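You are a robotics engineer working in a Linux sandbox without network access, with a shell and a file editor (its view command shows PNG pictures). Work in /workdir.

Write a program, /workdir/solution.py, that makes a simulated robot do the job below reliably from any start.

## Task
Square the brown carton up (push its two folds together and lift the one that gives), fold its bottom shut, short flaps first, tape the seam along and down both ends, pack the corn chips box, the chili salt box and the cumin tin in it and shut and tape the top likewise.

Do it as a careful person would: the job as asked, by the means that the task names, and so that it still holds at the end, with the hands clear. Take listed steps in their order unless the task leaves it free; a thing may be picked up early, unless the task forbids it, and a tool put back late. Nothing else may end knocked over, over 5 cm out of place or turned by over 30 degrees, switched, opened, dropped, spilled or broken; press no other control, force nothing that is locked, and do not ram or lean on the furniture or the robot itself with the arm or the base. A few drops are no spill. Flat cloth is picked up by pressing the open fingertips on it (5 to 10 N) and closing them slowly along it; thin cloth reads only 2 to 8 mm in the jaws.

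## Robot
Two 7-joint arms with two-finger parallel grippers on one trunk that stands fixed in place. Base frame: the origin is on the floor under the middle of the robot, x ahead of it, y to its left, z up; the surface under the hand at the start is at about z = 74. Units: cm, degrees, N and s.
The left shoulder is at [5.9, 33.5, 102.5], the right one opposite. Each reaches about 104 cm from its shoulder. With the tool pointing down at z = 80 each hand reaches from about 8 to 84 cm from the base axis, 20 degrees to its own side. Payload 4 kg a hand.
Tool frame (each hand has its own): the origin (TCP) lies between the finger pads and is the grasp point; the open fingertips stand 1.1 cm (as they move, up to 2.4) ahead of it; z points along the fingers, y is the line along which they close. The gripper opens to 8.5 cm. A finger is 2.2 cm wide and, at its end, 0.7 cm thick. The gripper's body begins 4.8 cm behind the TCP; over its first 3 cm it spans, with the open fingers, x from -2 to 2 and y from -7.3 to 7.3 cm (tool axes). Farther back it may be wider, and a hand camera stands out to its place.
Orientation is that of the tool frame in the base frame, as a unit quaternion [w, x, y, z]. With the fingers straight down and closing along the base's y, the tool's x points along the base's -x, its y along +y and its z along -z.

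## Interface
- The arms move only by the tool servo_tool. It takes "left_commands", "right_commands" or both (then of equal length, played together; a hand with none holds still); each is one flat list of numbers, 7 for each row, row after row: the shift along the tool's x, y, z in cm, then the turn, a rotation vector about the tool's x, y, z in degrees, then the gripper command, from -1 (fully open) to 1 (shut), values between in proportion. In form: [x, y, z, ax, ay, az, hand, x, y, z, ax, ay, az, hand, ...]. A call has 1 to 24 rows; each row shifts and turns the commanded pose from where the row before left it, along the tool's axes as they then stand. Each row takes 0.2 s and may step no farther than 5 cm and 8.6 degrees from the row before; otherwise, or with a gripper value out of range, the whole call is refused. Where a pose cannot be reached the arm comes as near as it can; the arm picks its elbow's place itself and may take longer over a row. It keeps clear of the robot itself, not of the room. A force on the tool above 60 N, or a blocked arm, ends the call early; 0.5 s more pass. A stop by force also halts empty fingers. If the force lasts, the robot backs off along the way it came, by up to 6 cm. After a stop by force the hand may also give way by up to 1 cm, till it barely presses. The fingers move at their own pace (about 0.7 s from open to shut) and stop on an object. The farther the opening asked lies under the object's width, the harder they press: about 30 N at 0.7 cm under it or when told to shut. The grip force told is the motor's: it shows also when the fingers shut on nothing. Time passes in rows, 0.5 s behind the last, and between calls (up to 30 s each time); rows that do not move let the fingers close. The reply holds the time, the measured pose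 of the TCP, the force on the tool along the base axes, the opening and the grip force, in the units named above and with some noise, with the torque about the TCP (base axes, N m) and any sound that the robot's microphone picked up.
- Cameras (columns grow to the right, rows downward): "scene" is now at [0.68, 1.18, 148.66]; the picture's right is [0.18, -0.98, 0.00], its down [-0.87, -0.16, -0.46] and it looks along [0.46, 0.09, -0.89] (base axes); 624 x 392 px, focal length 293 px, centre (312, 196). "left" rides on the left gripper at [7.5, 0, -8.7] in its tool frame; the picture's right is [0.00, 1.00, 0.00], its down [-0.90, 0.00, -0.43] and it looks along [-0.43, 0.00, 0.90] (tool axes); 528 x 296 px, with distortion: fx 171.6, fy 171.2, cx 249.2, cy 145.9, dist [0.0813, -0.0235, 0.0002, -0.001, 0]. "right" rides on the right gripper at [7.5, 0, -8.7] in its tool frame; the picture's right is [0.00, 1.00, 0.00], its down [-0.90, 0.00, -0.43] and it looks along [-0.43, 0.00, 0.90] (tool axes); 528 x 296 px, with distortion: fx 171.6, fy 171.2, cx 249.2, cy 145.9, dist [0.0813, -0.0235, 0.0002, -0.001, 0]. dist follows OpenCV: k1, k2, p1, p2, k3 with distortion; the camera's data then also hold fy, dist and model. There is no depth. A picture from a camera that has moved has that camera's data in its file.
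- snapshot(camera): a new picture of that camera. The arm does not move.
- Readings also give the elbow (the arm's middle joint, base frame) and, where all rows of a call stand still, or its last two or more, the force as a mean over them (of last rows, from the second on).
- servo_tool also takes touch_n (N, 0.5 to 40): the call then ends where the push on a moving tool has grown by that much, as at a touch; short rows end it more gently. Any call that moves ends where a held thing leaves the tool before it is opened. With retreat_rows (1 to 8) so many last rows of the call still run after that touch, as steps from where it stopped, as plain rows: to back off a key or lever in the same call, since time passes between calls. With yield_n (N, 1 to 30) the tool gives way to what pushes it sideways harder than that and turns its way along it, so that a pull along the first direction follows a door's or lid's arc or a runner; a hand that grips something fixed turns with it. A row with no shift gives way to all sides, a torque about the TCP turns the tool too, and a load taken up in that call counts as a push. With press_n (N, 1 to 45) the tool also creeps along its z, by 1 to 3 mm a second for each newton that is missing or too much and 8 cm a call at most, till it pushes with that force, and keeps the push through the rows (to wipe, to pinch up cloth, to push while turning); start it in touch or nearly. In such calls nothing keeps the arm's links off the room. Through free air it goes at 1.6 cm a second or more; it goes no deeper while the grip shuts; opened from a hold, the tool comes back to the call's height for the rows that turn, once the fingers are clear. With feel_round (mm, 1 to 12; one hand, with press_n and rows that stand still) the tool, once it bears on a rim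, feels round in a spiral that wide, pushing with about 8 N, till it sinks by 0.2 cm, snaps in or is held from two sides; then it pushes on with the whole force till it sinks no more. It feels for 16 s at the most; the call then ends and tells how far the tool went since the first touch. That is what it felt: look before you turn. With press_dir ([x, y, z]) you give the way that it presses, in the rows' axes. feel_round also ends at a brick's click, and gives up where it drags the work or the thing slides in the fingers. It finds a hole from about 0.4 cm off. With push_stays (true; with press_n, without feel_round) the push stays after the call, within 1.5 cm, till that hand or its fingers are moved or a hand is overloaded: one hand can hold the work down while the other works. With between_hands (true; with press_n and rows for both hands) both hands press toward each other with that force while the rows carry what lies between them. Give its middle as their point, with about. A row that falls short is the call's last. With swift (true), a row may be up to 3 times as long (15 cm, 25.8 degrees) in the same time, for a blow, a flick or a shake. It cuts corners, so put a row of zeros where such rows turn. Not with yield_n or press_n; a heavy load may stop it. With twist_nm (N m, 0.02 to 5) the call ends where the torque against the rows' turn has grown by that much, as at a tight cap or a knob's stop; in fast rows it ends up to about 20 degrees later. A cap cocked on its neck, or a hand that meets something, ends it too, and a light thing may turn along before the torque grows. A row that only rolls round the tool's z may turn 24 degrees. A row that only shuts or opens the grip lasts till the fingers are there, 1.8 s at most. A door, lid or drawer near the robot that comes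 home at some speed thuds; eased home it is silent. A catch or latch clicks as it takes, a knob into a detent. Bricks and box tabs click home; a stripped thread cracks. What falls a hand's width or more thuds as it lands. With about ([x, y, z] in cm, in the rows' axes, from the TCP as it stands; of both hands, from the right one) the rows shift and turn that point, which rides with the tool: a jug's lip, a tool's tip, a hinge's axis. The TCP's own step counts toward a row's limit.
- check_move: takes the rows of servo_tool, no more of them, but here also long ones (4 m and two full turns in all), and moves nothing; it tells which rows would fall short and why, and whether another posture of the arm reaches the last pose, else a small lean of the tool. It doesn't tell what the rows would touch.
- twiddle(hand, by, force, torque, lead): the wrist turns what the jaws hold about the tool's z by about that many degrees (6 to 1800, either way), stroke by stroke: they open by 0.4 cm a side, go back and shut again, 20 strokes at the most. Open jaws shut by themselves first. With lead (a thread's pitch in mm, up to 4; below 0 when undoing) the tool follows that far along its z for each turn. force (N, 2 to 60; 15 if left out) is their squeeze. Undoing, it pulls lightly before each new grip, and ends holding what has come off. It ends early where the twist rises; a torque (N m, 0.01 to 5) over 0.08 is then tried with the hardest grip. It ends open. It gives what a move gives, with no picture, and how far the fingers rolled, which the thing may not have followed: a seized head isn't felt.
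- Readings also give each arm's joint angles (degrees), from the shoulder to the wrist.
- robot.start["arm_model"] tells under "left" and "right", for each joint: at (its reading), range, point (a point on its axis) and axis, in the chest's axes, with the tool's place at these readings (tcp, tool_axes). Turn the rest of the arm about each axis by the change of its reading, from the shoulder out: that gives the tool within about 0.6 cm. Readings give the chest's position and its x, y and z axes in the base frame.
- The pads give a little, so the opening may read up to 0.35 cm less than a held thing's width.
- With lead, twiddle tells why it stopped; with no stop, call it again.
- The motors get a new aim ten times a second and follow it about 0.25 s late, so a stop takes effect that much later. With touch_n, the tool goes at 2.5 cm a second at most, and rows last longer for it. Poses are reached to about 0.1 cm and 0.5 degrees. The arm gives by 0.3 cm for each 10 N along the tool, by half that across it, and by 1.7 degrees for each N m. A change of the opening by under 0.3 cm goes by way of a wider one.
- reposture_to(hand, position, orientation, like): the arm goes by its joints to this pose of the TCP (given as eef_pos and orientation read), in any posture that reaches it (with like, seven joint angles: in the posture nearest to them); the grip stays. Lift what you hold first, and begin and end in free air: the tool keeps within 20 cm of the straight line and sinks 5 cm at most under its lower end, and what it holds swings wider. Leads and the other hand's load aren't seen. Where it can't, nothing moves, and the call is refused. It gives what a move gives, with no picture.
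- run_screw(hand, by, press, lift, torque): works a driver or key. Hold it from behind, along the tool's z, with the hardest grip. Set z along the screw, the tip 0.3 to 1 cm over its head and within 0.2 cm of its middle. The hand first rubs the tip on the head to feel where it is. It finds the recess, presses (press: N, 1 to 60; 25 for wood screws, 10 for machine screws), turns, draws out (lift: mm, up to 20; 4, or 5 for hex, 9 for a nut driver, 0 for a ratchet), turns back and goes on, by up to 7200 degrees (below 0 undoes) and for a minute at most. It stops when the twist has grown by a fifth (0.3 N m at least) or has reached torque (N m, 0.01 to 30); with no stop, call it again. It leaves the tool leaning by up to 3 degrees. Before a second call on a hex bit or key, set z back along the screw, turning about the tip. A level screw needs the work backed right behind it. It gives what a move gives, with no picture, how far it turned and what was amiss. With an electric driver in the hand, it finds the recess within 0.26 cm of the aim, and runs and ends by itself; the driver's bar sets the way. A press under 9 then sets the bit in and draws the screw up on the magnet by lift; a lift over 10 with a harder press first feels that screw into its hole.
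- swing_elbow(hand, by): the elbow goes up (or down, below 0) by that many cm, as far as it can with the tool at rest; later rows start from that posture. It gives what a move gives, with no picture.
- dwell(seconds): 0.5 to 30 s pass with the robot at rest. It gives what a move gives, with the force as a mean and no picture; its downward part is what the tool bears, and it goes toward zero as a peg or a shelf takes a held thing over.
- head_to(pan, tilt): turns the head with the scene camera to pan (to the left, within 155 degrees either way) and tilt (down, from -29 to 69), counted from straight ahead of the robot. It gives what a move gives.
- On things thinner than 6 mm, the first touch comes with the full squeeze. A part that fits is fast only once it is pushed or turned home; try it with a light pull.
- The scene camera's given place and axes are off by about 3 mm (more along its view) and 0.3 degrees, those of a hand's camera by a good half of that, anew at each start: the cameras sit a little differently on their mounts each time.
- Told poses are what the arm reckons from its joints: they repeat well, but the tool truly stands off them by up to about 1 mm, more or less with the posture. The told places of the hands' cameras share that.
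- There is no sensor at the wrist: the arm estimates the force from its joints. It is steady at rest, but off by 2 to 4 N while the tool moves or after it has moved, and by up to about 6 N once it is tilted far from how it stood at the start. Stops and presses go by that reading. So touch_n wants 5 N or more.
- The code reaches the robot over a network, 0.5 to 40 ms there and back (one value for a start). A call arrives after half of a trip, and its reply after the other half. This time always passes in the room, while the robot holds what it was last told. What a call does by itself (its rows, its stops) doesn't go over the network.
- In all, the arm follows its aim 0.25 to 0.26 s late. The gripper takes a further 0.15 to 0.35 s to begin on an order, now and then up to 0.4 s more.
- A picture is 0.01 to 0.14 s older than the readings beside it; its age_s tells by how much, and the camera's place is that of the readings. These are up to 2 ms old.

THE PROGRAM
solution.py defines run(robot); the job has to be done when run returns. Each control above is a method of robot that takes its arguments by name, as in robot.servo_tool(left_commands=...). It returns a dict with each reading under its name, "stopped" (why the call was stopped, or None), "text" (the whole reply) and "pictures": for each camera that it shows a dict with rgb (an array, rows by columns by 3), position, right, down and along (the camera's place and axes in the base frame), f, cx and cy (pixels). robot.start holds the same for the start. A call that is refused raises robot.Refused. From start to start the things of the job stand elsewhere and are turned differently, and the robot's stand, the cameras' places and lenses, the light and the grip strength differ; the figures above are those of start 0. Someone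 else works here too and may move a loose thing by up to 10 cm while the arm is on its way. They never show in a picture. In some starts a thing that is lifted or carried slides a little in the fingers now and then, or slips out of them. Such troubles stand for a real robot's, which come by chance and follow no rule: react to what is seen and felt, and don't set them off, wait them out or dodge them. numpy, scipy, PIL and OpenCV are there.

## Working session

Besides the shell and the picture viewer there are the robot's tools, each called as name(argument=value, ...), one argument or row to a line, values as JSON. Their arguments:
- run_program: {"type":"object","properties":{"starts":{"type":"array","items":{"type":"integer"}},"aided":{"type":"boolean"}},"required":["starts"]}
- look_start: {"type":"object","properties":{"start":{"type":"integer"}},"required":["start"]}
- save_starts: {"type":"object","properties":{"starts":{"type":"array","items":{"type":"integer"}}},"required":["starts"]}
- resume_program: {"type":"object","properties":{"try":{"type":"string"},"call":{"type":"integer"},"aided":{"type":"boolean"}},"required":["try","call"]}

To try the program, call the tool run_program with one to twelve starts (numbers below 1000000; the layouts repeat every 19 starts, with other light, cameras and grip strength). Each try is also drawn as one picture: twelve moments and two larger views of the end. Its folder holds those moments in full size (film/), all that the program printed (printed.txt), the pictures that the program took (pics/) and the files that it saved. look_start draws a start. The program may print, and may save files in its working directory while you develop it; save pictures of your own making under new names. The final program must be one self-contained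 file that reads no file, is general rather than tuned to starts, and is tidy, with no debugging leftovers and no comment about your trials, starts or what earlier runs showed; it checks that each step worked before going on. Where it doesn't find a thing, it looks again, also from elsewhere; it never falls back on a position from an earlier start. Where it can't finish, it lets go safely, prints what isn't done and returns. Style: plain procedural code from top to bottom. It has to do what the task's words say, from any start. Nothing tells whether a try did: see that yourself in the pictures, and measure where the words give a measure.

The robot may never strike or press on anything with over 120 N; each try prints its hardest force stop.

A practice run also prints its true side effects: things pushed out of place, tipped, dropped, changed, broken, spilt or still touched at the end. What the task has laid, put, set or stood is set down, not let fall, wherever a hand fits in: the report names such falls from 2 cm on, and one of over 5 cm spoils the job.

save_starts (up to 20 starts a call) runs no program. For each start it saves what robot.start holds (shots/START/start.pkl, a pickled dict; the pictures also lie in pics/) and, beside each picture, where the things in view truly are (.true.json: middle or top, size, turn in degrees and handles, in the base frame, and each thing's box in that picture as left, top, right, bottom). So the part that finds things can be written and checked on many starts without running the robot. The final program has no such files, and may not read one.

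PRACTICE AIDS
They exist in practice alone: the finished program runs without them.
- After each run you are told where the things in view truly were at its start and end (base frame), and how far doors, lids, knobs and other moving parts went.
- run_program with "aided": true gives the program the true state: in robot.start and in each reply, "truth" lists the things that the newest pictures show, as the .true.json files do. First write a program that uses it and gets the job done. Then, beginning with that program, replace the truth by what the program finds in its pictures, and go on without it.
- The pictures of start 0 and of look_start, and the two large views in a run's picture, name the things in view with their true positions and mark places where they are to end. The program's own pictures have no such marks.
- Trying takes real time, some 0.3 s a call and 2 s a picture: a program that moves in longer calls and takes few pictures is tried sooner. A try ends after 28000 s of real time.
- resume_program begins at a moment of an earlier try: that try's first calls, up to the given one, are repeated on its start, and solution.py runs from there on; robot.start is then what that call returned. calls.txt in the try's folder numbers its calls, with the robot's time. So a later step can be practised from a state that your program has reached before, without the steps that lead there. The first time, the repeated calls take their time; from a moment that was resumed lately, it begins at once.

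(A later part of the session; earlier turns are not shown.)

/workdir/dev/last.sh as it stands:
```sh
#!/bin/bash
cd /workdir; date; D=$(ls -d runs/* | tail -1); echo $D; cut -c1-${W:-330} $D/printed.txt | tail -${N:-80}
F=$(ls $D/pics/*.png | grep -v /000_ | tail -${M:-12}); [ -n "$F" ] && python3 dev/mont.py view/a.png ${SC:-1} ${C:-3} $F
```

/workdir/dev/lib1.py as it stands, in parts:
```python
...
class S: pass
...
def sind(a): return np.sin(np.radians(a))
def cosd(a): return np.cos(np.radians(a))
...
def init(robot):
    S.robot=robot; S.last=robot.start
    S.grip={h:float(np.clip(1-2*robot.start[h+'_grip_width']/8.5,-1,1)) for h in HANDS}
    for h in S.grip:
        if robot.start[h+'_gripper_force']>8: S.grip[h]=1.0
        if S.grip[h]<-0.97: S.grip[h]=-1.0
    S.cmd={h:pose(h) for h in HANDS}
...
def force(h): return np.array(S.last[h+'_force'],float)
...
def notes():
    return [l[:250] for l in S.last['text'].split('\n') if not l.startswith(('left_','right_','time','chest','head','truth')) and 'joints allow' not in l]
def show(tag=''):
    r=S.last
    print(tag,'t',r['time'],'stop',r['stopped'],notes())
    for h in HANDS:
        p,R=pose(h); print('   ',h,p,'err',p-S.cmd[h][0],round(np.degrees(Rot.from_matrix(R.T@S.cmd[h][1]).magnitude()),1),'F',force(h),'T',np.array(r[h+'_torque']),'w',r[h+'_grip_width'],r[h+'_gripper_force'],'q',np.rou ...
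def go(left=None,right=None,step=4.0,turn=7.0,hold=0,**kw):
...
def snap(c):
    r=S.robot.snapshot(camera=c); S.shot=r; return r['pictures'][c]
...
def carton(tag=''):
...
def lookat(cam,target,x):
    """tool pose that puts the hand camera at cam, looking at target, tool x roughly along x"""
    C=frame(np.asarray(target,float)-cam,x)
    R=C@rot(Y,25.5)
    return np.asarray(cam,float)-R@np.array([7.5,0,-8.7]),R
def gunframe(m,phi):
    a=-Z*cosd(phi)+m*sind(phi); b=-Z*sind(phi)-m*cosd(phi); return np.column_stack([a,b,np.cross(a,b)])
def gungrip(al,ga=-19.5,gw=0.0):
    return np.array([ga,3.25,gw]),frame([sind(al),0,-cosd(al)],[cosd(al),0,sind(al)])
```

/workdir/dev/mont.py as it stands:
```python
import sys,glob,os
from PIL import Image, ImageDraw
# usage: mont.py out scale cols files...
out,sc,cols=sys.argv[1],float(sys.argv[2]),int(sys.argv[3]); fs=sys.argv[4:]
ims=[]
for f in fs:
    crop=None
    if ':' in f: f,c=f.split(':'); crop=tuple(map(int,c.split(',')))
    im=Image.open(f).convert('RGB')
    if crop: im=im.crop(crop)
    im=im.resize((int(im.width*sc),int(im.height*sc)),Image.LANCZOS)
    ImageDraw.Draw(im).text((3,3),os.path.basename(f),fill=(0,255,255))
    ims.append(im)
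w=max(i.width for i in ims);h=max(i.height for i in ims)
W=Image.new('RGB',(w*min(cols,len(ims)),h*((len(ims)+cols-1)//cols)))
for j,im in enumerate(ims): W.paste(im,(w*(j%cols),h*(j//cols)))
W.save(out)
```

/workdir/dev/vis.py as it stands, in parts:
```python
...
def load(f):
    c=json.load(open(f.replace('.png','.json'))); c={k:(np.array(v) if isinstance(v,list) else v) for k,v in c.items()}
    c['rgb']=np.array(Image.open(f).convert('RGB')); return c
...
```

View /workdir/start0/pics/000_scene.png

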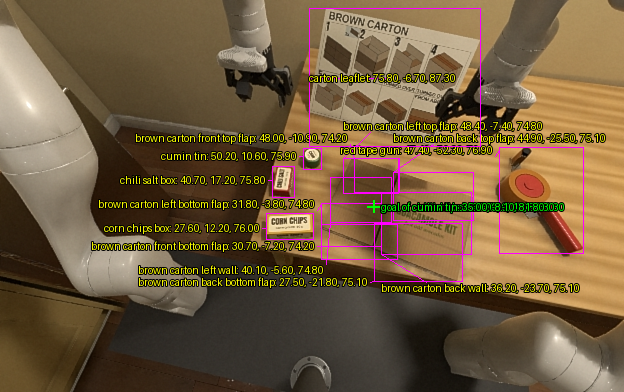

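```bash
cd /workdir && python3 -c "
import json
d=json.load(open('shots/0/pics/000_scene.true.json'))
for t in (d if isinstance(d,list) else d.get('things',d)): print(t)
"; cat runs/008_start0/calls.txt | cut -c1-150; cat runs/008_start0/printed.txt | cut -c1-250; cat runs/009_start0/calls.txt | cut -c1-150; ls view
```

```text
{'name': 'brown carton', 'centre': [39.3, -9.0, 74.2], 'size': [22.0, 10.1, 0.4], 'yaw': -102.0, 'tilt': 0, 'foot_top_z': [74.0, 74.3]}
{'name': 'corn chips box', 'centre': [27.6, 12.2, 76.0], 'size': [12.0, 5.5, 4.0], 'yaw': -76.0, 'tilt': 0, 'foot_top_z': [74.0, 78.0], 'box': [266, 213, 313, 239]}
{'name': 'brown carton inside', 'top': [35.0, -8.1, 81.8], 'size': [20.8, 13.8], 'yaw': -102.0}
{'name': 'chili salt box', 'centre': [40.7, 17.2, 75.8], 'size': [8.0, 4.8, 3.6], 'yaw': 5.0, 'tilt': 0, 'foot_top_z': [74.0, 77.6], 'box': [272, 166, 294, 197]}
{'name': 'cumin tin', 'centre': [50.2, 10.6, 75.9], 'size': [5.2, 5.2, 3.8], 'yaw': -141.0, 'tilt': 0, 'foot_top_z': [74.0, 77.8], 'box': [303, 148, 321, 169]}
{'name': 'brown carton back top flap', 'centre': [44.9, -25.5, 75.1], 'handles': [[47.8, -26.2, 75.1]], 'moves': 'turns', 'axis': [0.21, 0.98, 0.0], 'pivot': [41.2, -24.7, 75.1], 'now': 0.0, 'shut_open': [90.0, 0.0], 'box': [393, 172, 473, 220]}
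{'name': 'brown carton back wall', 'centre': [36.2, -23.7, 75.1], 'moves': 'turns', 'axis': [-0.98, 0.21, 0.0], 'pivot': [33.9, -34.4, 74.9], 'now': 178.0, 'shut_open': [90.0, 0.0], 'box': [381, 192, 471, 254]}
{'name': 'brown carton front top flap', 'centre': [48.0, -10.9, 74.2], 'handles': [[50.9, -11.5, 74.2]], 'moves': 'turns', 'axis': [-0.21, -0.98, 0.0], 'pivot': [44.3, -10.1, 74.2], 'now': 0.0, 'shut_open': [90.0, 0.0], 'box': [354, 158, 399, 192]}
{'name': 'brown carton left top flap', 'centre': [48.4, -7.4, 74.8], 'handles': [[51.3, -8.0, 74.8]], 'moves': 'turns', 'axis': [0.21, 0.98, -0.03], 'pivot': [44.6, -6.6, 74.8], 'now': 0.0, 'shut_open': [90.0, 0.0], 'box': [343, 158, 398, 193]}
{'name': 'brown carton left wall', 'centre': [40.1, -5.6, 74.8], 'moves': 'turns', 'axis': [-0.98, 0.21, 0.0], 'pivot': [38.5, -12.9, 74.9], 'now': 2.0, 'shut_open': [90.0, 0.0], 'box': [330, 177, 391, 222]}
{'name': 'brown carton back bottom flap', 'centre': [27.5, -21.8, 75.1], 'handles': [[23.9, -24.7, 75.1]], 'moves': 'turns', 'axis': [-0.21, -0.98, 0.0], 'pivot': [31.2, -22.6, 75.1], 'now': 0.0, 'shut_open': [90.0, 0.0], 'box': [374, 223, 462, 281]}
{'name': 'brown carton front bottom flap', 'centre': [30.7, -7.2, 74.2], 'handles': [[28.5, -3.0, 74.2]], 'moves': 'turns', 'axis': [0.21, 0.98, 0.0], 'pivot': [34.4, -8.0, 74.2], 'now': 0.0, 'shut_open': [90.0, 0.0], 'box': [321, 224, 397, 259]}
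{'name': 'red tape gun', 'centre': [47.4, -52.3, 76.9], 'size': [30.7, 12.5, 5.8], 'yaw': 25.0, 'tilt': 0, 'foot_top_z': [74.0, 79.8], 'handles': [[39.7, -57.9, 76.9]], 'box': [499, 147, 583, 253]}
{'name': 'carton leaflet', 'centre': [75.8, -6.7, 87.3], 'size': [42.0, 19.3, 26.5], 'yaw': -99.0, 'tilt': 0, 'foot_top_z': [74.0, 100.5], 'box': [309, 8, 480, 146]}
{'name': 'brown carton left bottom flap', 'centre': [31.8, -3.8, 74.8], 'handles': [[28.4, -5.5, 74.9]], 'moves': 'turns', 'axis': [-0.21, -0.98, 0.03], 'pivot': [35.5, -4.6, 74.8], 'now': 0.0, 'shut_open': [90.0, 0.0], 'box': [321, 203, 381, 246]}
1 10.4 s reposture_to
2 25.4 s reposture_to
3 27.6 s servo_tool
4 29.1 s servo_tool
5 30.5 s servo_tool
6 31.8 s servo_tool
7 33.1 s servo_tool
8 34.5 s servo_tool
9 35.4 s servo_tool
10 36.4 s servo_tool
11 37.3 s servo_tool
12 38.2 s servo_tool
13 38.3 s snapshot
14 40.0 s servo_tool
15 41.3 s servo_tool
16 43.3 s servo_tool
17 45.2 s servo_tool
18 45.2 s snapshot
19 47.2 s servo_tool
20 49.1 s servo_tool
21 49.2 s snapshot
22 51.7 s servo_tool
23 54.2 s dwell
24 56.8 s dwell
25 59.3 s dwell
26 62.2 s servo_tool
27 67.8 s dwell
28 69.5 s servo_tool
29 73.0 s dwell
30 81.5 s reposture_to
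31 94.6 s reposture_to
32 96.7 s servo_tool
33 99.2 s servo_tool
34 100.8 s servo_tool
35 102.5 s servo_tool
36 104.2 s servo_tool
37 105.8 s servo_tool
38 105.8 s snapshot
39 107.0 s servo_tool
40 109.9 s servo_tool
41 110.0 s snapshot
42 111.3 s servo_tool
43 112.6 s servo_tool
44 114.0 s servo_tool
45 114.0 s snapshot
46 115.3 s servo_tool
47 116.7 s servo_tool
48 118.0 s servo_tool
49 119.4 s servo_tool
50 120.7 s servo_tool
51 122.2 s servo_tool
52 124.2 s servo_tool
53 127.7 s dwell
54 127.8 s snapshot
repost left want [-25.  50. -58. 110.  -1.  32. 175.] err 0.0 got [-27.  53. -62. 110.   7.  32. 168.] None []
repost right want [ -69.   42. -100.  122.   36.   60.  121.] err 0.0 got [ -68.   43. -100.  122.   37.   61.  119.] None []
in t99.2 c [39.5, -8.8, 74.2] yaw -102.0 tilt 0 | bF0 bK0 bL0 bR-0 tF0 tK0 tL0 tR-0 wK137 wL43 wR43 | FL [-1.3  1.2  0.4] FR [-0.1 -0.9  0.5] 
 t 99.2 stop None []
    left [42.08  3.98 76.51] err [-0.08 -0.   -0.  ] 0.2 F [-1.3  1.2  0.4] T [-0.17  0.03  0.12] w 0.0 24.3 q [-23  69 -57 112  32  21 153] el [ 42.  49. 118.]
    right [ 35.71 -26.48  85.69] err [0.03 0.03 0.07] 0.2 F [-0.1 -0.9  0.5] T [0.2  0.14 0.32] w 8.53 0.1 q [-54  46 -81 131  52  44 108] el [ 22. -58. 132.]
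55 t100.8 c [39.5, -8.6, 74.2] yaw -102.0 tilt 0 | bF0 bK0 bL0 bR-0 tF0 tK0 tL0 tR-0 wK126 wL54 wR54 | FL [-0.7  1.2 -0.6] FR [ 1.1 -0.4 -1.8] 
70 t102.5 c [39.5, -8.7, 74.2] yaw -102.0 tilt 0 | bF0 bK0 bL0 bR-0 tF0 tK0 tL0 tR-0 wK110 wL70 wR70 | FL [-2.   1.6 -0.9] FR [ 0.9 -2.  -1.2] 
85 t104.2 c [39.4, -8.9, 74.2] yaw -102.0 tilt 0 | bF0 bK0 bL0 bR-0 tF0 tK0 tL0 tR-0 wK94 wL86 wR86 | FL [-1.8  1.2 -0.8] FR [ 1.8 -1.4 -0.9] 
97 t105.8 c [39.4, -9.2, 74.2] yaw -102.0 tilt 0 | bF0 bK0 bL0 bR-0 tF0 tK0 tL0 tR-0 wK80 wL100 wR100 | FL [-1.   5.3 -1.7] FR [ 1.2 -5.4  2.3] 
press t107.0 c [39.4, -9.2, 74.2] yaw -102.0 tilt 0 | bF0 bK0 bL0 bR-0 tF0 tK0 tL0 tR-0 wK77 wL103 wR103 | FL [ 1.3 13.7 -2.9] FR [-0.4 -9.   6.6] 
left off t109.9 c [39.4, -8.9, 74.2] yaw -102.0 tilt 0 | bF0 bK0 bL0 bR-0 tF0 tK0 tL0 tR-0 wK77 wL103 wR103 | FL [-1.4  0.  -1.4] FR [ 1.9 -0.5  2.2] 
110 t111.3 c [39.5, -8.5, 74.2] yaw -102.0 tilt 0 | bF0 bK0 bL0 bR-0 tF0 tK0 tL0 tR-0 wK67 wL113 wR113 | FL [-1.5 -0.7 -0.9] FR [ 1.4 -1.6  0.4] 
120 t112.6 c [39.6, -8.0, 74.2] yaw -102.0 tilt 0 | bF0 bK0 bL2 bR-0 tF0 tK0 tL0 tR-0 wK58 wL122 wR122 | FL [-0.9  0.2 -2. ] FR [ 1.6  0.4 -0.4] 
130 t114.0 c [39.7, -7.6, 74.2] yaw -101.0 tilt 0 | bF0 bK-0 bL3 bR-0 tF0 tK0 tL0 tR-0 wK47 wL133 wR133 | FL [-0.7  0.4 -1.3] FR [0.4 1.2 0.5] 
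120 t115.3 c [39.8, -7.4, 74.2] yaw -102.0 tilt 0 | bF0 bK-0 bL1 bR-0 tF0 tK0 tL0 tR-0 wK59 wL121 wR121 | FL [-1.5  0.4 -1.9] FR [ 1.5  2.  -1.5] 
110 t116.7 c [39.8, -7.4, 74.2] yaw -102.0 tilt 0 | bF0 bK-0 bL1 bR-0 tF0 tK0 tL0 tR-0 wK69 wL111 wR111 | FL [-1.9  0.5 -2.6] FR [2.5 2.5 1.5] 
100 t118.0 c [39.8, -7.4, 74.2] yaw -102.0 tilt 0 | bF0 bK-0 bL1 bR-0 tF0 tK0 tL0 tR-0 wK80 wL100 wR100 | FL [-2.   0.2 -1.7] FR [1.2 0.5 2.4] 
90 t119.4 c [39.8, -7.4, 74.2] yaw -102.0 tilt 0 | bF0 bK-0 bL1 bR-0 tF0 tK0 tL0 tR-0 wK95 wL85 wR85 | FL [-1.8  0.  -1.4] FR [ 0.6 -2.5 -0.4] 
80 t120.7 c [39.8, -7.4, 74.2] yaw -102.0 tilt 0 | bF0 bK-0 bL1 bR-0 tF0 tK0 tL0 tR-0 wK105 wL75 wR75 | FL [-1.6  0.2  0.3] FR [ 2.   1.3 -0.8] 
70 t122.2 c [39.8, -7.4, 74.2] yaw -102.0 tilt 0 | bF0 bK-0 bL1 bR-0 tF0 tK0 tL0 tR-0 wK107 wL73 wR73 | FL [-2.   0.3 -0.4] FR [ 1.7 -0.3 -0.6] 
off t124.2 c [39.8, -7.4, 74.2] yaw -102.0 tilt 0 | bF0 bK-0 bL1 bR-0 tF0 tK0 tL0 tR-0 wK107 wL73 wR73 | FL [-1.   1.  -0.2] FR [ 0.7  1.4 -1.6] 
off t127.7 c [39.8, -7.4, 74.2] yaw -102.0 tilt 0 | bF0 bK-0 bL1 bR-0 tF0 tK0 tL0 tR-0 wK107 wL73 wR73 | FL [-1.   1.1 -0.3] FR [ 1.7  1.8 -0.8] 
1 4.2 s reposture_to
2 6.3 s servo_tool
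3 6.3 s snapshot
4 8.7 s servo_tool
5 8.7 s snapshot
6 11.3 s servo_tool
7 11.3 s snapshot
8 16.6 s servo_tool
9 17.4 s servo_tool
10 17.4 s snapshot
11 17.5 s snapshot
a.png
all0.png
all1.png
b.png
```

```bash
cd /workdir && cat > dev/e6.py <<'E'
def run(robot):
    init(robot)
    g,Rg=gungrip(40,-19.0,0.3)
    def hand(o,G): return (o+G@g,G@Rg)
    m=np.array([cosd(205),sind(205),0])
    def names(): print([ (t['name'],{k:v for k,v in t.items() if k not in('name','box')}) for t in S.last['truth'] if 'tape' in t['name']])
    o=np.array([62,-36,75.2])
    go(right=[hand(o+8*Z,gunframe(m,-25))],step=2.5,turn=5,hold=2); show('over')
    w=gunframe(m,0)[:,2]; print('w',w)
    p,R=lookat(np.array([50,-16,86.]),o+6*m,Z)
    try:
        go(left=[(p,R)]); show('look')
    except Exception as e: print(e)
    snap('left')
    go(right=[hand(o+0.5*Z,gunframe(m,-25))],step=1,hold=2); show('near'); snap('left')
    for d in(0,.3,.6,.9):
        go(right=[hand(o-d*Z,gunframe(m,-25))],step=.3,hold=3); print(d,force('right'),notes())
        if force('right')[2]>6: break
    snap('left'); names()
    for s in (2,4,8,12,16):
        go(right=[hand(o-d*Z+s*m,gunframe(m,-25))],step=.8); print(s,force('right'),notes())
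        if s in (4,16): snap('left')
    names(); snap('scene')
    for ph in(-10,10,20,30,38):
        go(right=[hand(o-d*Z+s*m,gunframe(m,ph))],step=2,turn=4); print('phi',ph,force('right'),notes())
    snap('left'); names()
    for z in(1,2,3,5,8):
        go(right=[hand(o+z*Z+s*m+z*m,gunframe(m,ph))],step=.7,turn=4); print('z',z,force('right'),notes())
        if z in(2,8): snap('left')
    names(); snap('scene')
E
cat dev/lib1.py dev/e6.py > solution.py
```

```text
(no output)
```

resume_program(
  try="009_start0",
  call=11,
  aided=true,
)

```text
start 0: the program ran to its end; ended at 50 s after 30 calls; force stops 0; side effects: tape gun is still touched; picture: runs/010_start0/film.png
truly, at the start (base frame, cm): brown carton middle [39.3, -9.0, 74.2], turned -102.0 degrees; corn chips box middle [27.6, 12.2, 76.0], turned -76.0 degrees; brown carton inside top [35.0, -8.1, 81.8], turned -102.0 degrees; chili salt box middle [40.7, 17.2, 75.8], turned 5.0 degrees; cumin tin middle [50.2, 10.6, 75.9], turned -141.0 degrees; brown carton back top flap middle [44.9, -25.5, 75.1], turned to 0.0 degrees (shut 90.0, open 0.0); brown carton back wall middle [36.2, -23.7, 75.1], turned to 178.0 degrees (shut 90.0, open 0.0); brown carton front top flap middle [48.0, -10.9, 74.2], turned to 0.0 degrees (shut 90.0, open 0.0); brown carton left top flap middle [48.4, -7.4, 74.8], turned to 0.0 degrees (shut 90.0, open 0.0); brown carton left wall middle [40.1, -5.6, 74.8], turned to 2.0 degrees (shut 90.0, open 0.0); brown carton back bottom flap middle [27.5, -21.8, 75.1], turned to 0.0 degrees (shut 90.0, open 0.0); brown carton front bottom flap middle [30.7, -7.2, 74.2], turned to 0.0 degrees (shut 90.0, open 0.0); red tape gun middle [47.4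, -52.3, 76.9], turned 25.0 degrees; carton leaflet middle [75.8, -6.7, 87.3], turned -99.0 degrees; brown carton left bottom flap middle [31.8, -3.8, 74.8], turned to 0.0 degrees (shut 90.0, open 0.0)
truly, at the end (base frame, cm): corn chips box middle [27.6, 12.2, 76.0], turned -76.0 degrees; brown carton inside top [35.0, -8.1, 81.8], turned -102.0 degrees; chili salt box middle [40.7, 17.2, 75.8], turned 5.0 degrees; cumin tin middle [50.1, 10.3, 75.9], turned -141.0 degrees; red tape gun middle [55.3, -38.9, 86.8], turned -163.0 degrees; brown carton back top flap middle [44.9, -25.5, 75.1], turned to 0.0 degrees (shut 90.0, open 0.0); brown carton left top flap middle [48.4, -7.4, 74.8], turned to 0.0 degrees (shut 90.0, open 0.0); brown carton back wall middle [36.2, -23.7, 75.1], turned to 178.0 degrees (shut 90.0, open 0.0); brown carton right wall middle [35.5, -27.1, 74.4], turned to 2.0 degrees (shut 90.0, open 0.0); brown carton left wall middle [40.1, -5.6, 74.8], turned to 2.0 degrees (shut 90.0, open 0.0); brown carton back bottom flap middle [27.5, -21.8, 75.1], turned to 0.0 degrees (shut 90.0, open 0.0); brown carton front bottom flap middle [30.7, -7.2, 74.2], turned to 0.0 degrees (shut 90.0, open 0.0); carton leaflet middle [75.8, -6.7, 87.3], turned -99.0 degrees; brown carton left bottom flap middle [31.8, -3.8, 74.8], turned to 0.0 degrees (shut 90.0, open 0.0)
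truly, parts that move: brown carton back top flap turns from 90 (shut) to 0 (open) degrees: 0 at the start, 0 to 0 on the way, 0 at the end; brown carton back wall turns from 90 (shut) to 0 (open) degrees: 178 at the start, 178 to 178 on the way, 178 at the end; brown carton front top flap turns from 90 (shut) to 0 (open) degrees: 0 at the start, 0 to 0 on the way, 0 at the end; brown carton left top flap turns from 90 (shut) to 0 (open) degrees: 0 at the start, 0 to 0 on the way, 0 at the end; brown carton left wall turns from 90 (shut) to 0 (open) degrees: 2 at the start, 2 to 2 on the way, 2 at the end; brown carton back bottom flap turns from 90 (shut) to 0 (open) degrees: 0 at the start, 0 to 0 on the way, 0 at the end; brown carton front bottom flap turns from 90 (shut) to 0 (open) degrees: 0 at the start, 0 to 0 on the way, 0 at the end; brown carton left bottom flap turns from 90 (shut) to 0 (open) degrees: 0 at the start, 0 to 0 on the way, 0 at the end
joint 6 at its end (1 is at the shoulder); short by 1.3 cm and 4.0 degrees)', 'stops so far: 1']
phi 38 [-0.9  0.7  4.7] ['right hand out of reach, approached as far as the arm can: row 1 (row 1: joint 6 at its end (1 is at the shoulder); short by 1.3 cm and 4.0 degrees)', 'stops so far: 1']
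[('red tape gun', {'centre': [55.3, -38.9, 86.9], 'size': [30.7, 12.5, 5.8], 'yaw': -164.0, 'tilt': 93, 'foot_top_z': [70.3, 103.6], 'handles': [[56.8, -38.7, 96.3]]})]
  !! None ['right hand out of reach, approached as far as the arm can: row 1 (row 1: joint 6 at its end (1 is at the shoulder); short by 0.6 cm and 2.0 degrees)', 'stops so far: 1']
z 1 [0.1 0.8 5.1] ['right hand out of reach, approached as far as the arm can: row 1 (row 1: joint 6 at its end (1 is at the shoulder); short by 0.6 cm and 2.0 degrees)', 'stops so far: 1']
  !! None ['right hand out of reach, approached as far as the arm can: row 1 (row 1: joint 6 at its end (1 is at the shoulder); short by 0.6 cm and 3.0 degrees)', 'stops so far: 1']
z 2 [-0.7  0.   6.1] ['right hand out of reach, approached as far as the arm can: row 1 (row 1: joint 6 at its end (1 is at the shoulder); short by 0.6 cm and 3.0 degrees)', 'stops so far: 1']
  !! None ['right hand out of reach, approached as far as the arm can: row 1 (row 1: joint 6 at its end (1 is at the shoulder); short by 0.5 cm and 4.0 degrees)', 'stops so far: 1']
z 3 [ 1.3 -0.6  5.6] ['right hand out of reach, approached as far as the arm can: row 1 (row 1: joint 6 at its end (1 is at the shoulder); short by 0.5 cm and 4.0 degrees)', 'stops so far: 1']
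  !! None ['right hand out of reach, approached as far as the arm can: row 1 (row 1: joint 6 at its end (1 is at the shoulder); short by 0.2 cm and 4.0 degrees)', 'stops so far: 1']
z 5 [ 1.5 -0.2  4. ] ['right hand out of reach, approached as far as the arm can: row 1 (row 1: joint 6 at its end (1 is at the shoulder); short by 0.2 cm and 4.0 degrees)', 'stops so far: 1']
  !! None ['right hand out of reach, approached as far as the arm can: row 1 (row 1: joint 6 at its end (1 is at the shoulder); short by 0.4 cm and 2.0 degrees)', 'stops so far: 1']
z 8 [2.8 1.4 2. ] ['right hand out of reach, approached as far as the arm can: row 1 (row 1: joint 6 at its end (1 is at the shoulder); short by 0.4 cm and 2.0 degrees)', 'stops so far: 1']
[('red tape gun', {'centre': [55.3, -38.9, 86.8], 'size': [30.7, 12.5, 5.8], 'yaw': -163.0, 'tilt': 92, 'foot_top_z': [70.2, 103.5], 'handles': [[56.8, -38.6, 96.2]]})]
```

```bash
cd /workdir && W=260 N=60 M=9 SC=1 C=3 bash dev/last.sh
```

```text
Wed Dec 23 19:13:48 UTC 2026
runs/010_start0
over t 20.0 stop None []
    left [49.57 22.25 98.06] err [ 0.01 -0.01  0.  ] 0.0 F [ 0.3 -0.3 -1.4] T [ 0.11 -0.11  0.06] w 8.53 0.0 q [-14  28 -42  90  20  70 148] el [ 25.  38. 140.]
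    right [ 57.51 -38.36 101.66] err [-0.01  0.06 -0.13] 0.1 F [ 2.1 -0.1 -5.2] T [0.2  0.55 0.52] w 2.2 30.3 q [-34  50 -10  59 -38 102 -25] el [ 33. -51. 130.]
w [ 0.42 -0.91  0.  ]
  !! stopped in row 19 (left hand): the arm was blocked (forearm on something outside); the commanded pose is now the measured one ['the left forearm leant on something, up to 21 N', 'stops so far: 1', 'stopped in row 19 (left hand): the arm was blocked (forea
look t 26.8 stop stopped in row 19 (left hand): the arm was blocked (forearm on something outside); the commanded pose is now the measured one ['the left forearm leant on something, up to 21 N', 'stops so far: 1', 'stopped in row 19 (left hand): the arm was bl
    left [ 52.11 -21.03  80.42] err [0. 0. 0.] 0.0 F [-1.4 -0.7  1. ] T [0.02 0.1  0.22] w 8.53 0.0 q [ -9 112 -79  92  64  -8  54] el [45. 40. 88.]
    right [ 57.49 -38.4  101.67] err [-0.03  0.02 -0.12] 0.1 F [ 0.8  1.5 -3.9] T [-0.21  0.39  0.46] w 2.2 29.6 q [-34  50 -10  59 -38 102 -25] el [ 32. -51. 130.]
near t 29.4 stop None ['stops so far: 1']
    left [ 52.13 -21.01  80.44] err [0.02 0.02 0.02] 0.2 F [-2.5 -0.6  0.7] T [-0.08  0.08  0.37] w 8.53 0.2 q [ -9 112 -79  92  64  -8  54] el [45. 40. 88.]
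    right [ 57.49 -38.4   94.15] err [-0.03  0.02 -0.14] 0.1 F [ 0.8 -1.9 -5.3] T [0.37 0.57 0.13] w 2.2 30.6 q [-34  55  -9  64 -37  95 -19] el [ 34. -52. 127.]
0 [ 0.2 -0.9  2.1] ['stops so far: 1']
0.3 [ 0.6 -0.5  6.8] ['stops so far: 1']
[('red tape gun', {'centre': [60.6, -36.1, 90.2], 'size': [30.7, 12.5, 5.8], 'yaw': 36.0, 'tilt': 94, 'foot_top_z': [73.5, 106.9], 'handles': [[55.8, -39.3, 97.8]]})]
2 [4.3 0.8 6.7] ['stops so far: 1']
4 [5.7 0.3 6.7] ['stops so far: 1']
8 [3.8 0.5 4.8] ['stops so far: 1']
12 [4.  1.9 4.8] ['stops so far: 1']
16 [ 2.7 -0.2  5.1] ['stops so far: 1']
[('red tape gun', {'centre': [46.2, -42.9, 90.2], 'size': [30.7, 12.5, 5.8], 'yaw': 36.0, 'tilt': 94, 'foot_top_z': [73.5, 106.8], 'handles': [[41.3, -46.1, 97.7]]})]
phi -10 [ 0.3  0.3 10.1] ['stops so far: 1']
phi 10 [0.3 2.3 5.4] ['stops so far: 1']
  !! None ['right hand out of reach, approached as far as the arm can: row 2 (row 2: joint 6 at its end (1 is at the shoulder); short by 0.4 cm and 1.0 degrees)', 'stops so far: 1']
phi 20 [-2.3  1.9  5.2] ['right hand out of reach, approached as far as the arm can: row 2 (row 2: joint 6 at its end (1 is at the shoulder); short by 0.4 cm and 1.0 degrees)', 'stops so far: 1']
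  !! None ['right hand out of reach, approached as far as the arm can: row 1 (row 1: joint 6 at its end (1 is at the shoulder); short by 0.7 cm and 2.0 degrees)', 'stops so far: 1']
phi 30 [-1.4  1.9  3.5] ['right hand out of reach, approached as far as the arm can: row 1 (row 1: joint 6 at its end (1 is at the shoulder); short by 0.7 cm and 2.0 degrees)', 'stops so far: 1']
  !! None ['right hand out of reach, approached as far as the arm can: row 1 (row 1: joint 6 at its end (1 is at the shoulder); short by 1.3 cm and 4.0 degrees)', 'stops so far: 1']
phi 38 [-0.9  0.7  4.7] ['right hand out of reach, approached as far as the arm can: row 1 (row 1: joint 6 at its end (1 is at the shoulder); short by 1.3 cm and 4.0 degrees)', 'stops so far: 1']
[('red tape gun', {'centre': [55.3, -38.9, 86.9], 'size': [30.7, 12.5, 5.8], 'yaw': -164.0, 'tilt': 93, 'foot_top_z': [70.3, 103.6], 'handles': [[56.8, -38.7, 96.3]]})]
  !! None ['right hand out of reach, approached as far as the arm can: row 1 (row 1: joint 6 at its end (1 is at the shoulder); short by 0.6 cm and 2.0 degrees)', 'stops so far: 1']
z 1 [0.1 0.8 5.1] ['right hand out of reach, approached as far as the arm can: row 1 (row 1: joint 6 at its end (1 is at the shoulder); short by 0.6 cm and 2.0 degrees)', 'stops so far: 1']
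  !! None ['right hand out of reach, approached as far as the arm can: row 1 (row 1: joint 6 at its end (1 is at the shoulder); short by 0.6 cm and 3.0 degrees)', 'stops so far: 1']
z 2 [-0.7  0.   6.1] ['right hand out of reach, approached as far as the arm can: row 1 (row 1: joint 6 at its end (1 is at the shoulder); short by 0.6 cm and 3.0 degrees)', 'stops so far: 1']
  !! None ['right hand out of reach, approached as far as the arm can: row 1 (row 1: joint 6 at its end (1 is at the shoulder); short by 0.5 cm and 4.0 degrees)', 'stops so far: 1']
z 3 [ 1.3 -0.6  5.6] ['right hand out of reach, approached as far as the arm can: row 1 (row 1: joint 6 at its end (1 is at the shoulder); short by 0.5 cm and 4.0 degrees)', 'stops so far: 1']
  !! None ['right hand out of reach, approached as far as the arm can: row 1 (row 1: joint 6 at its end (1 is at the shoulder); short by 0.2 cm and 4.0 degrees)', 'stops so far: 1']
z 5 [ 1.5 -0.2  4. ] ['right hand out of reach, approached as far as the arm can: row 1 (row 1: joint 6 at its end (1 is at the shoulder); short by 0.2 cm and 4.0 degrees)', 'stops so far: 1']
  !! None ['right hand out of reach, approached as far as the arm can: row 1 (row 1: joint 6 at its end (1 is at the shoulder); short by 0.4 cm and 2.0 degrees)', 'stops so far: 1']
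z 8 [2.8 1.4 2. ] ['right hand out of reach, approached as far as the arm can: row 1 (row 1: joint 6 at its end (1 is at the shoulder); short by 0.4 cm and 2.0 degrees)', 'stops so far: 1']
[('red tape gun', {'centre': [55.3, -38.9, 86.8], 'size': [30.7, 12.5, 5.8], 'yaw': -163.0, 'tilt': 92, 'foot_top_z': [70.2, 103.5], 'handles': [[56.8, -38.6, 96.2]]})]
```

View /workdir/view/a.png

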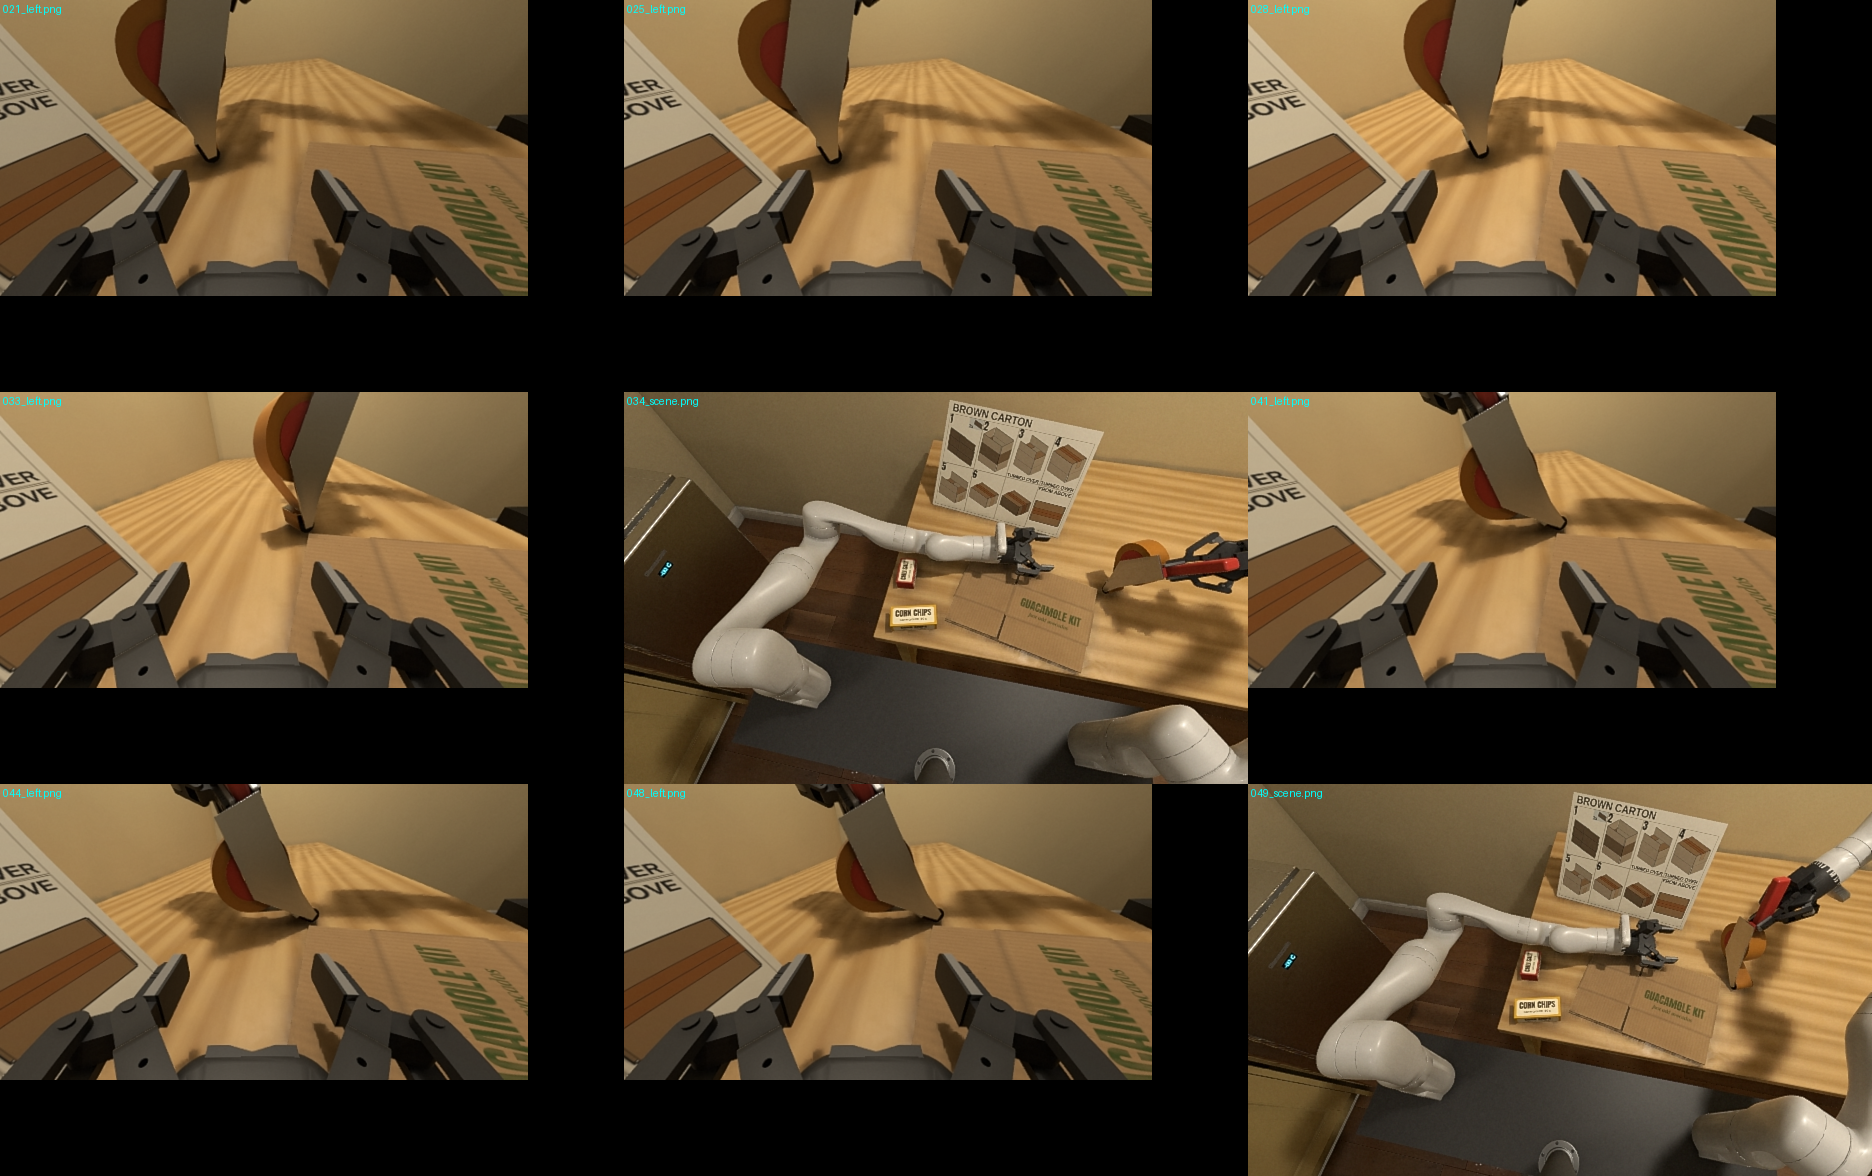

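```bash
cd /workdir && D=runs/010_start0/pics; ls $D/*.png; python3 dev/mont.py view/a.png 5 3 $D/018_left.png:130,70,270,180 $D/021_left.png:130,70,270,180 $D/028_left.png:160,70,300,180 $D/033_left.png:230,50,370,160 $D/041_left.png:210,50,350,160 $D/049_scene.png:430,110,570,220
```

```text
runs/010_start0/pics/015_scene.png
runs/010_start0/pics/019_left.png
runs/010_start0/pics/021_left.png
runs/010_start0/pics/025_left.png
runs/010_start0/pics/028_left.png
runs/010_start0/pics/033_left.png
runs/010_start0/pics/034_scene.png
runs/010_start0/pics/041_left.png
runs/010_start0/pics/044_left.png
runs/010_start0/pics/048_left.png
runs/010_start0/pics/049_scene.pngTraceback (most recent call last):
  File "/workdir/dev/mont.py", line 9, in <module>
    im=Image.open(f).convert('RGB')
       ~~~~~~~~~~^^^
    fp = builtins.open(filename, "rb")
FileNotFoundError: [Errno 2] No such file or directory: 'runs/010_start0/pics/018_left.png'
```

View /workdir/view/a.png

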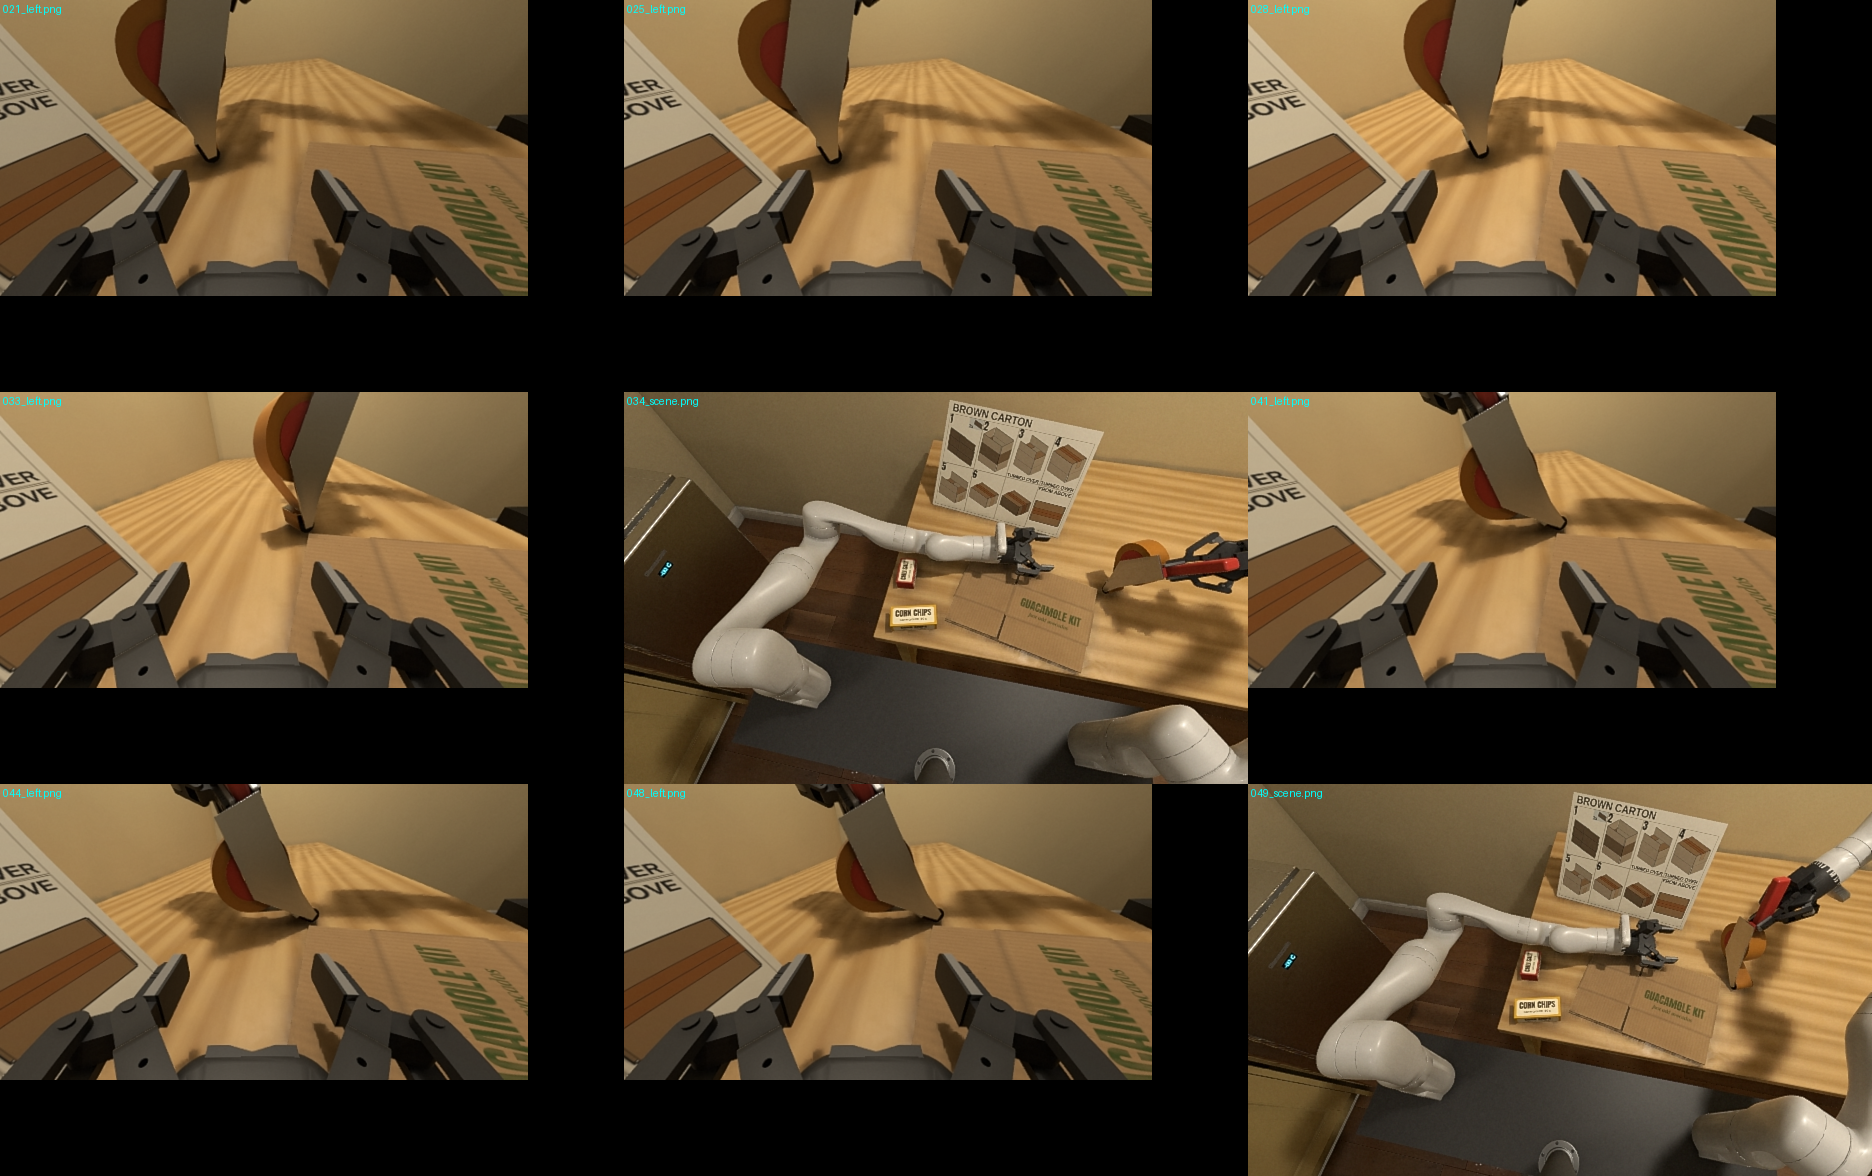

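```bash
cd /workdir && D=runs/010_start0/pics; python3 dev/mont.py view/a.png 4 3 $D/019_left.png:110,20,250,130 $D/021_left.png:130,70,270,180 $D/028_left.png:160,70,300,180 $D/033_left.png:230,50,370,160 $D/041_left.png:210,50,350,160 $D/049_scene.png:430,110,570,220
```

```text
(no output)
```

View /workdir/view/a.png

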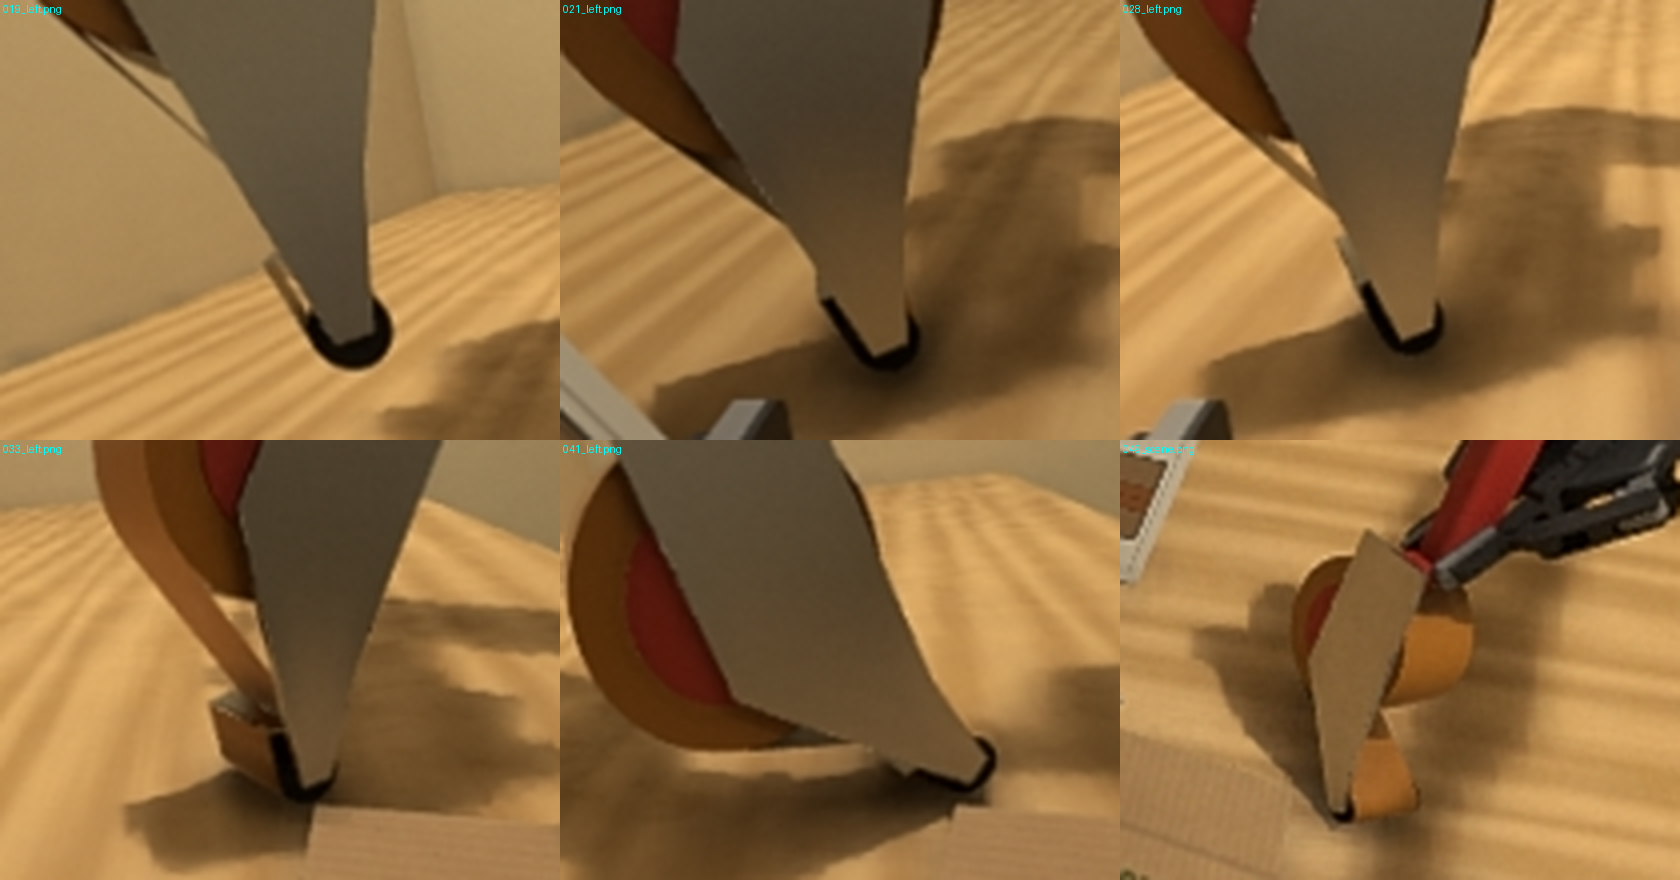

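```bash
cd /workdir && cat > dev/e6.py <<'E'
def run(robot):
    init(robot)
    g,Rg=gungrip(40,-19.0,0.3)
    def hand(o,G): return (o+G@g,G@Rg)
    m=np.array([cosd(220),sind(220),0])
    def names(): print([ (t['name'],{k:v for k,v in t.items() if k not in('name','box')}) for t in S.last['truth'] if 'tape' in t['name']])
    o=np.array([46,-18,75.2+1.3])
    go(right=[hand(o+8*Z,gunframe(m,-25))],step=2.5,turn=5,hold=2); show('over')
    w=gunframe(m,0)[:,2]; print('w',w)
    p,R=lookat(o+7*m-w*15+11*Z,o+7*m,Z)
    go(left=[(p,R)]); show('look')
    go(right=[hand(o+0.5*Z,gunframe(m,-25))],step=1,hold=2); show('near'); snap('left')
    for d in(0,.3,.6,.9,1.2):
        go(right=[hand(o-d*Z,gunframe(m,-25))],step=.3,hold=3); print(d,force('right'),notes())
        if force('right')[2]>4: break
    snap('left'); names()
    for s in (2,4,8,12,15):
        go(right=[hand(o-d*Z+s*m,gunframe(m,-25))],step=.8); print(s,force('right'),notes())
        if s in (4,15): snap('left')
    names(); snap('scene'); carton()
    for ph in(-10,10,20,30,38):
        go(right=[hand(o-d*Z+s*m,gunframe(m,ph))],step=2,turn=4); print('phi',ph,force('right'),notes())
    snap('left'); names()
    for z in(1,2,3,5,8):
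        go(right=[hand(o+z*Z+s*m+z*m,gunframe(m,ph))],step=.7,turn=4); print('z',z,force('right'),notes())
        if z in(2,8): snap('left')
    names(); snap('scene'); carton()
E
cat dev/lib1.py dev/e6.py > solution.py
```

```text
(no output)
```

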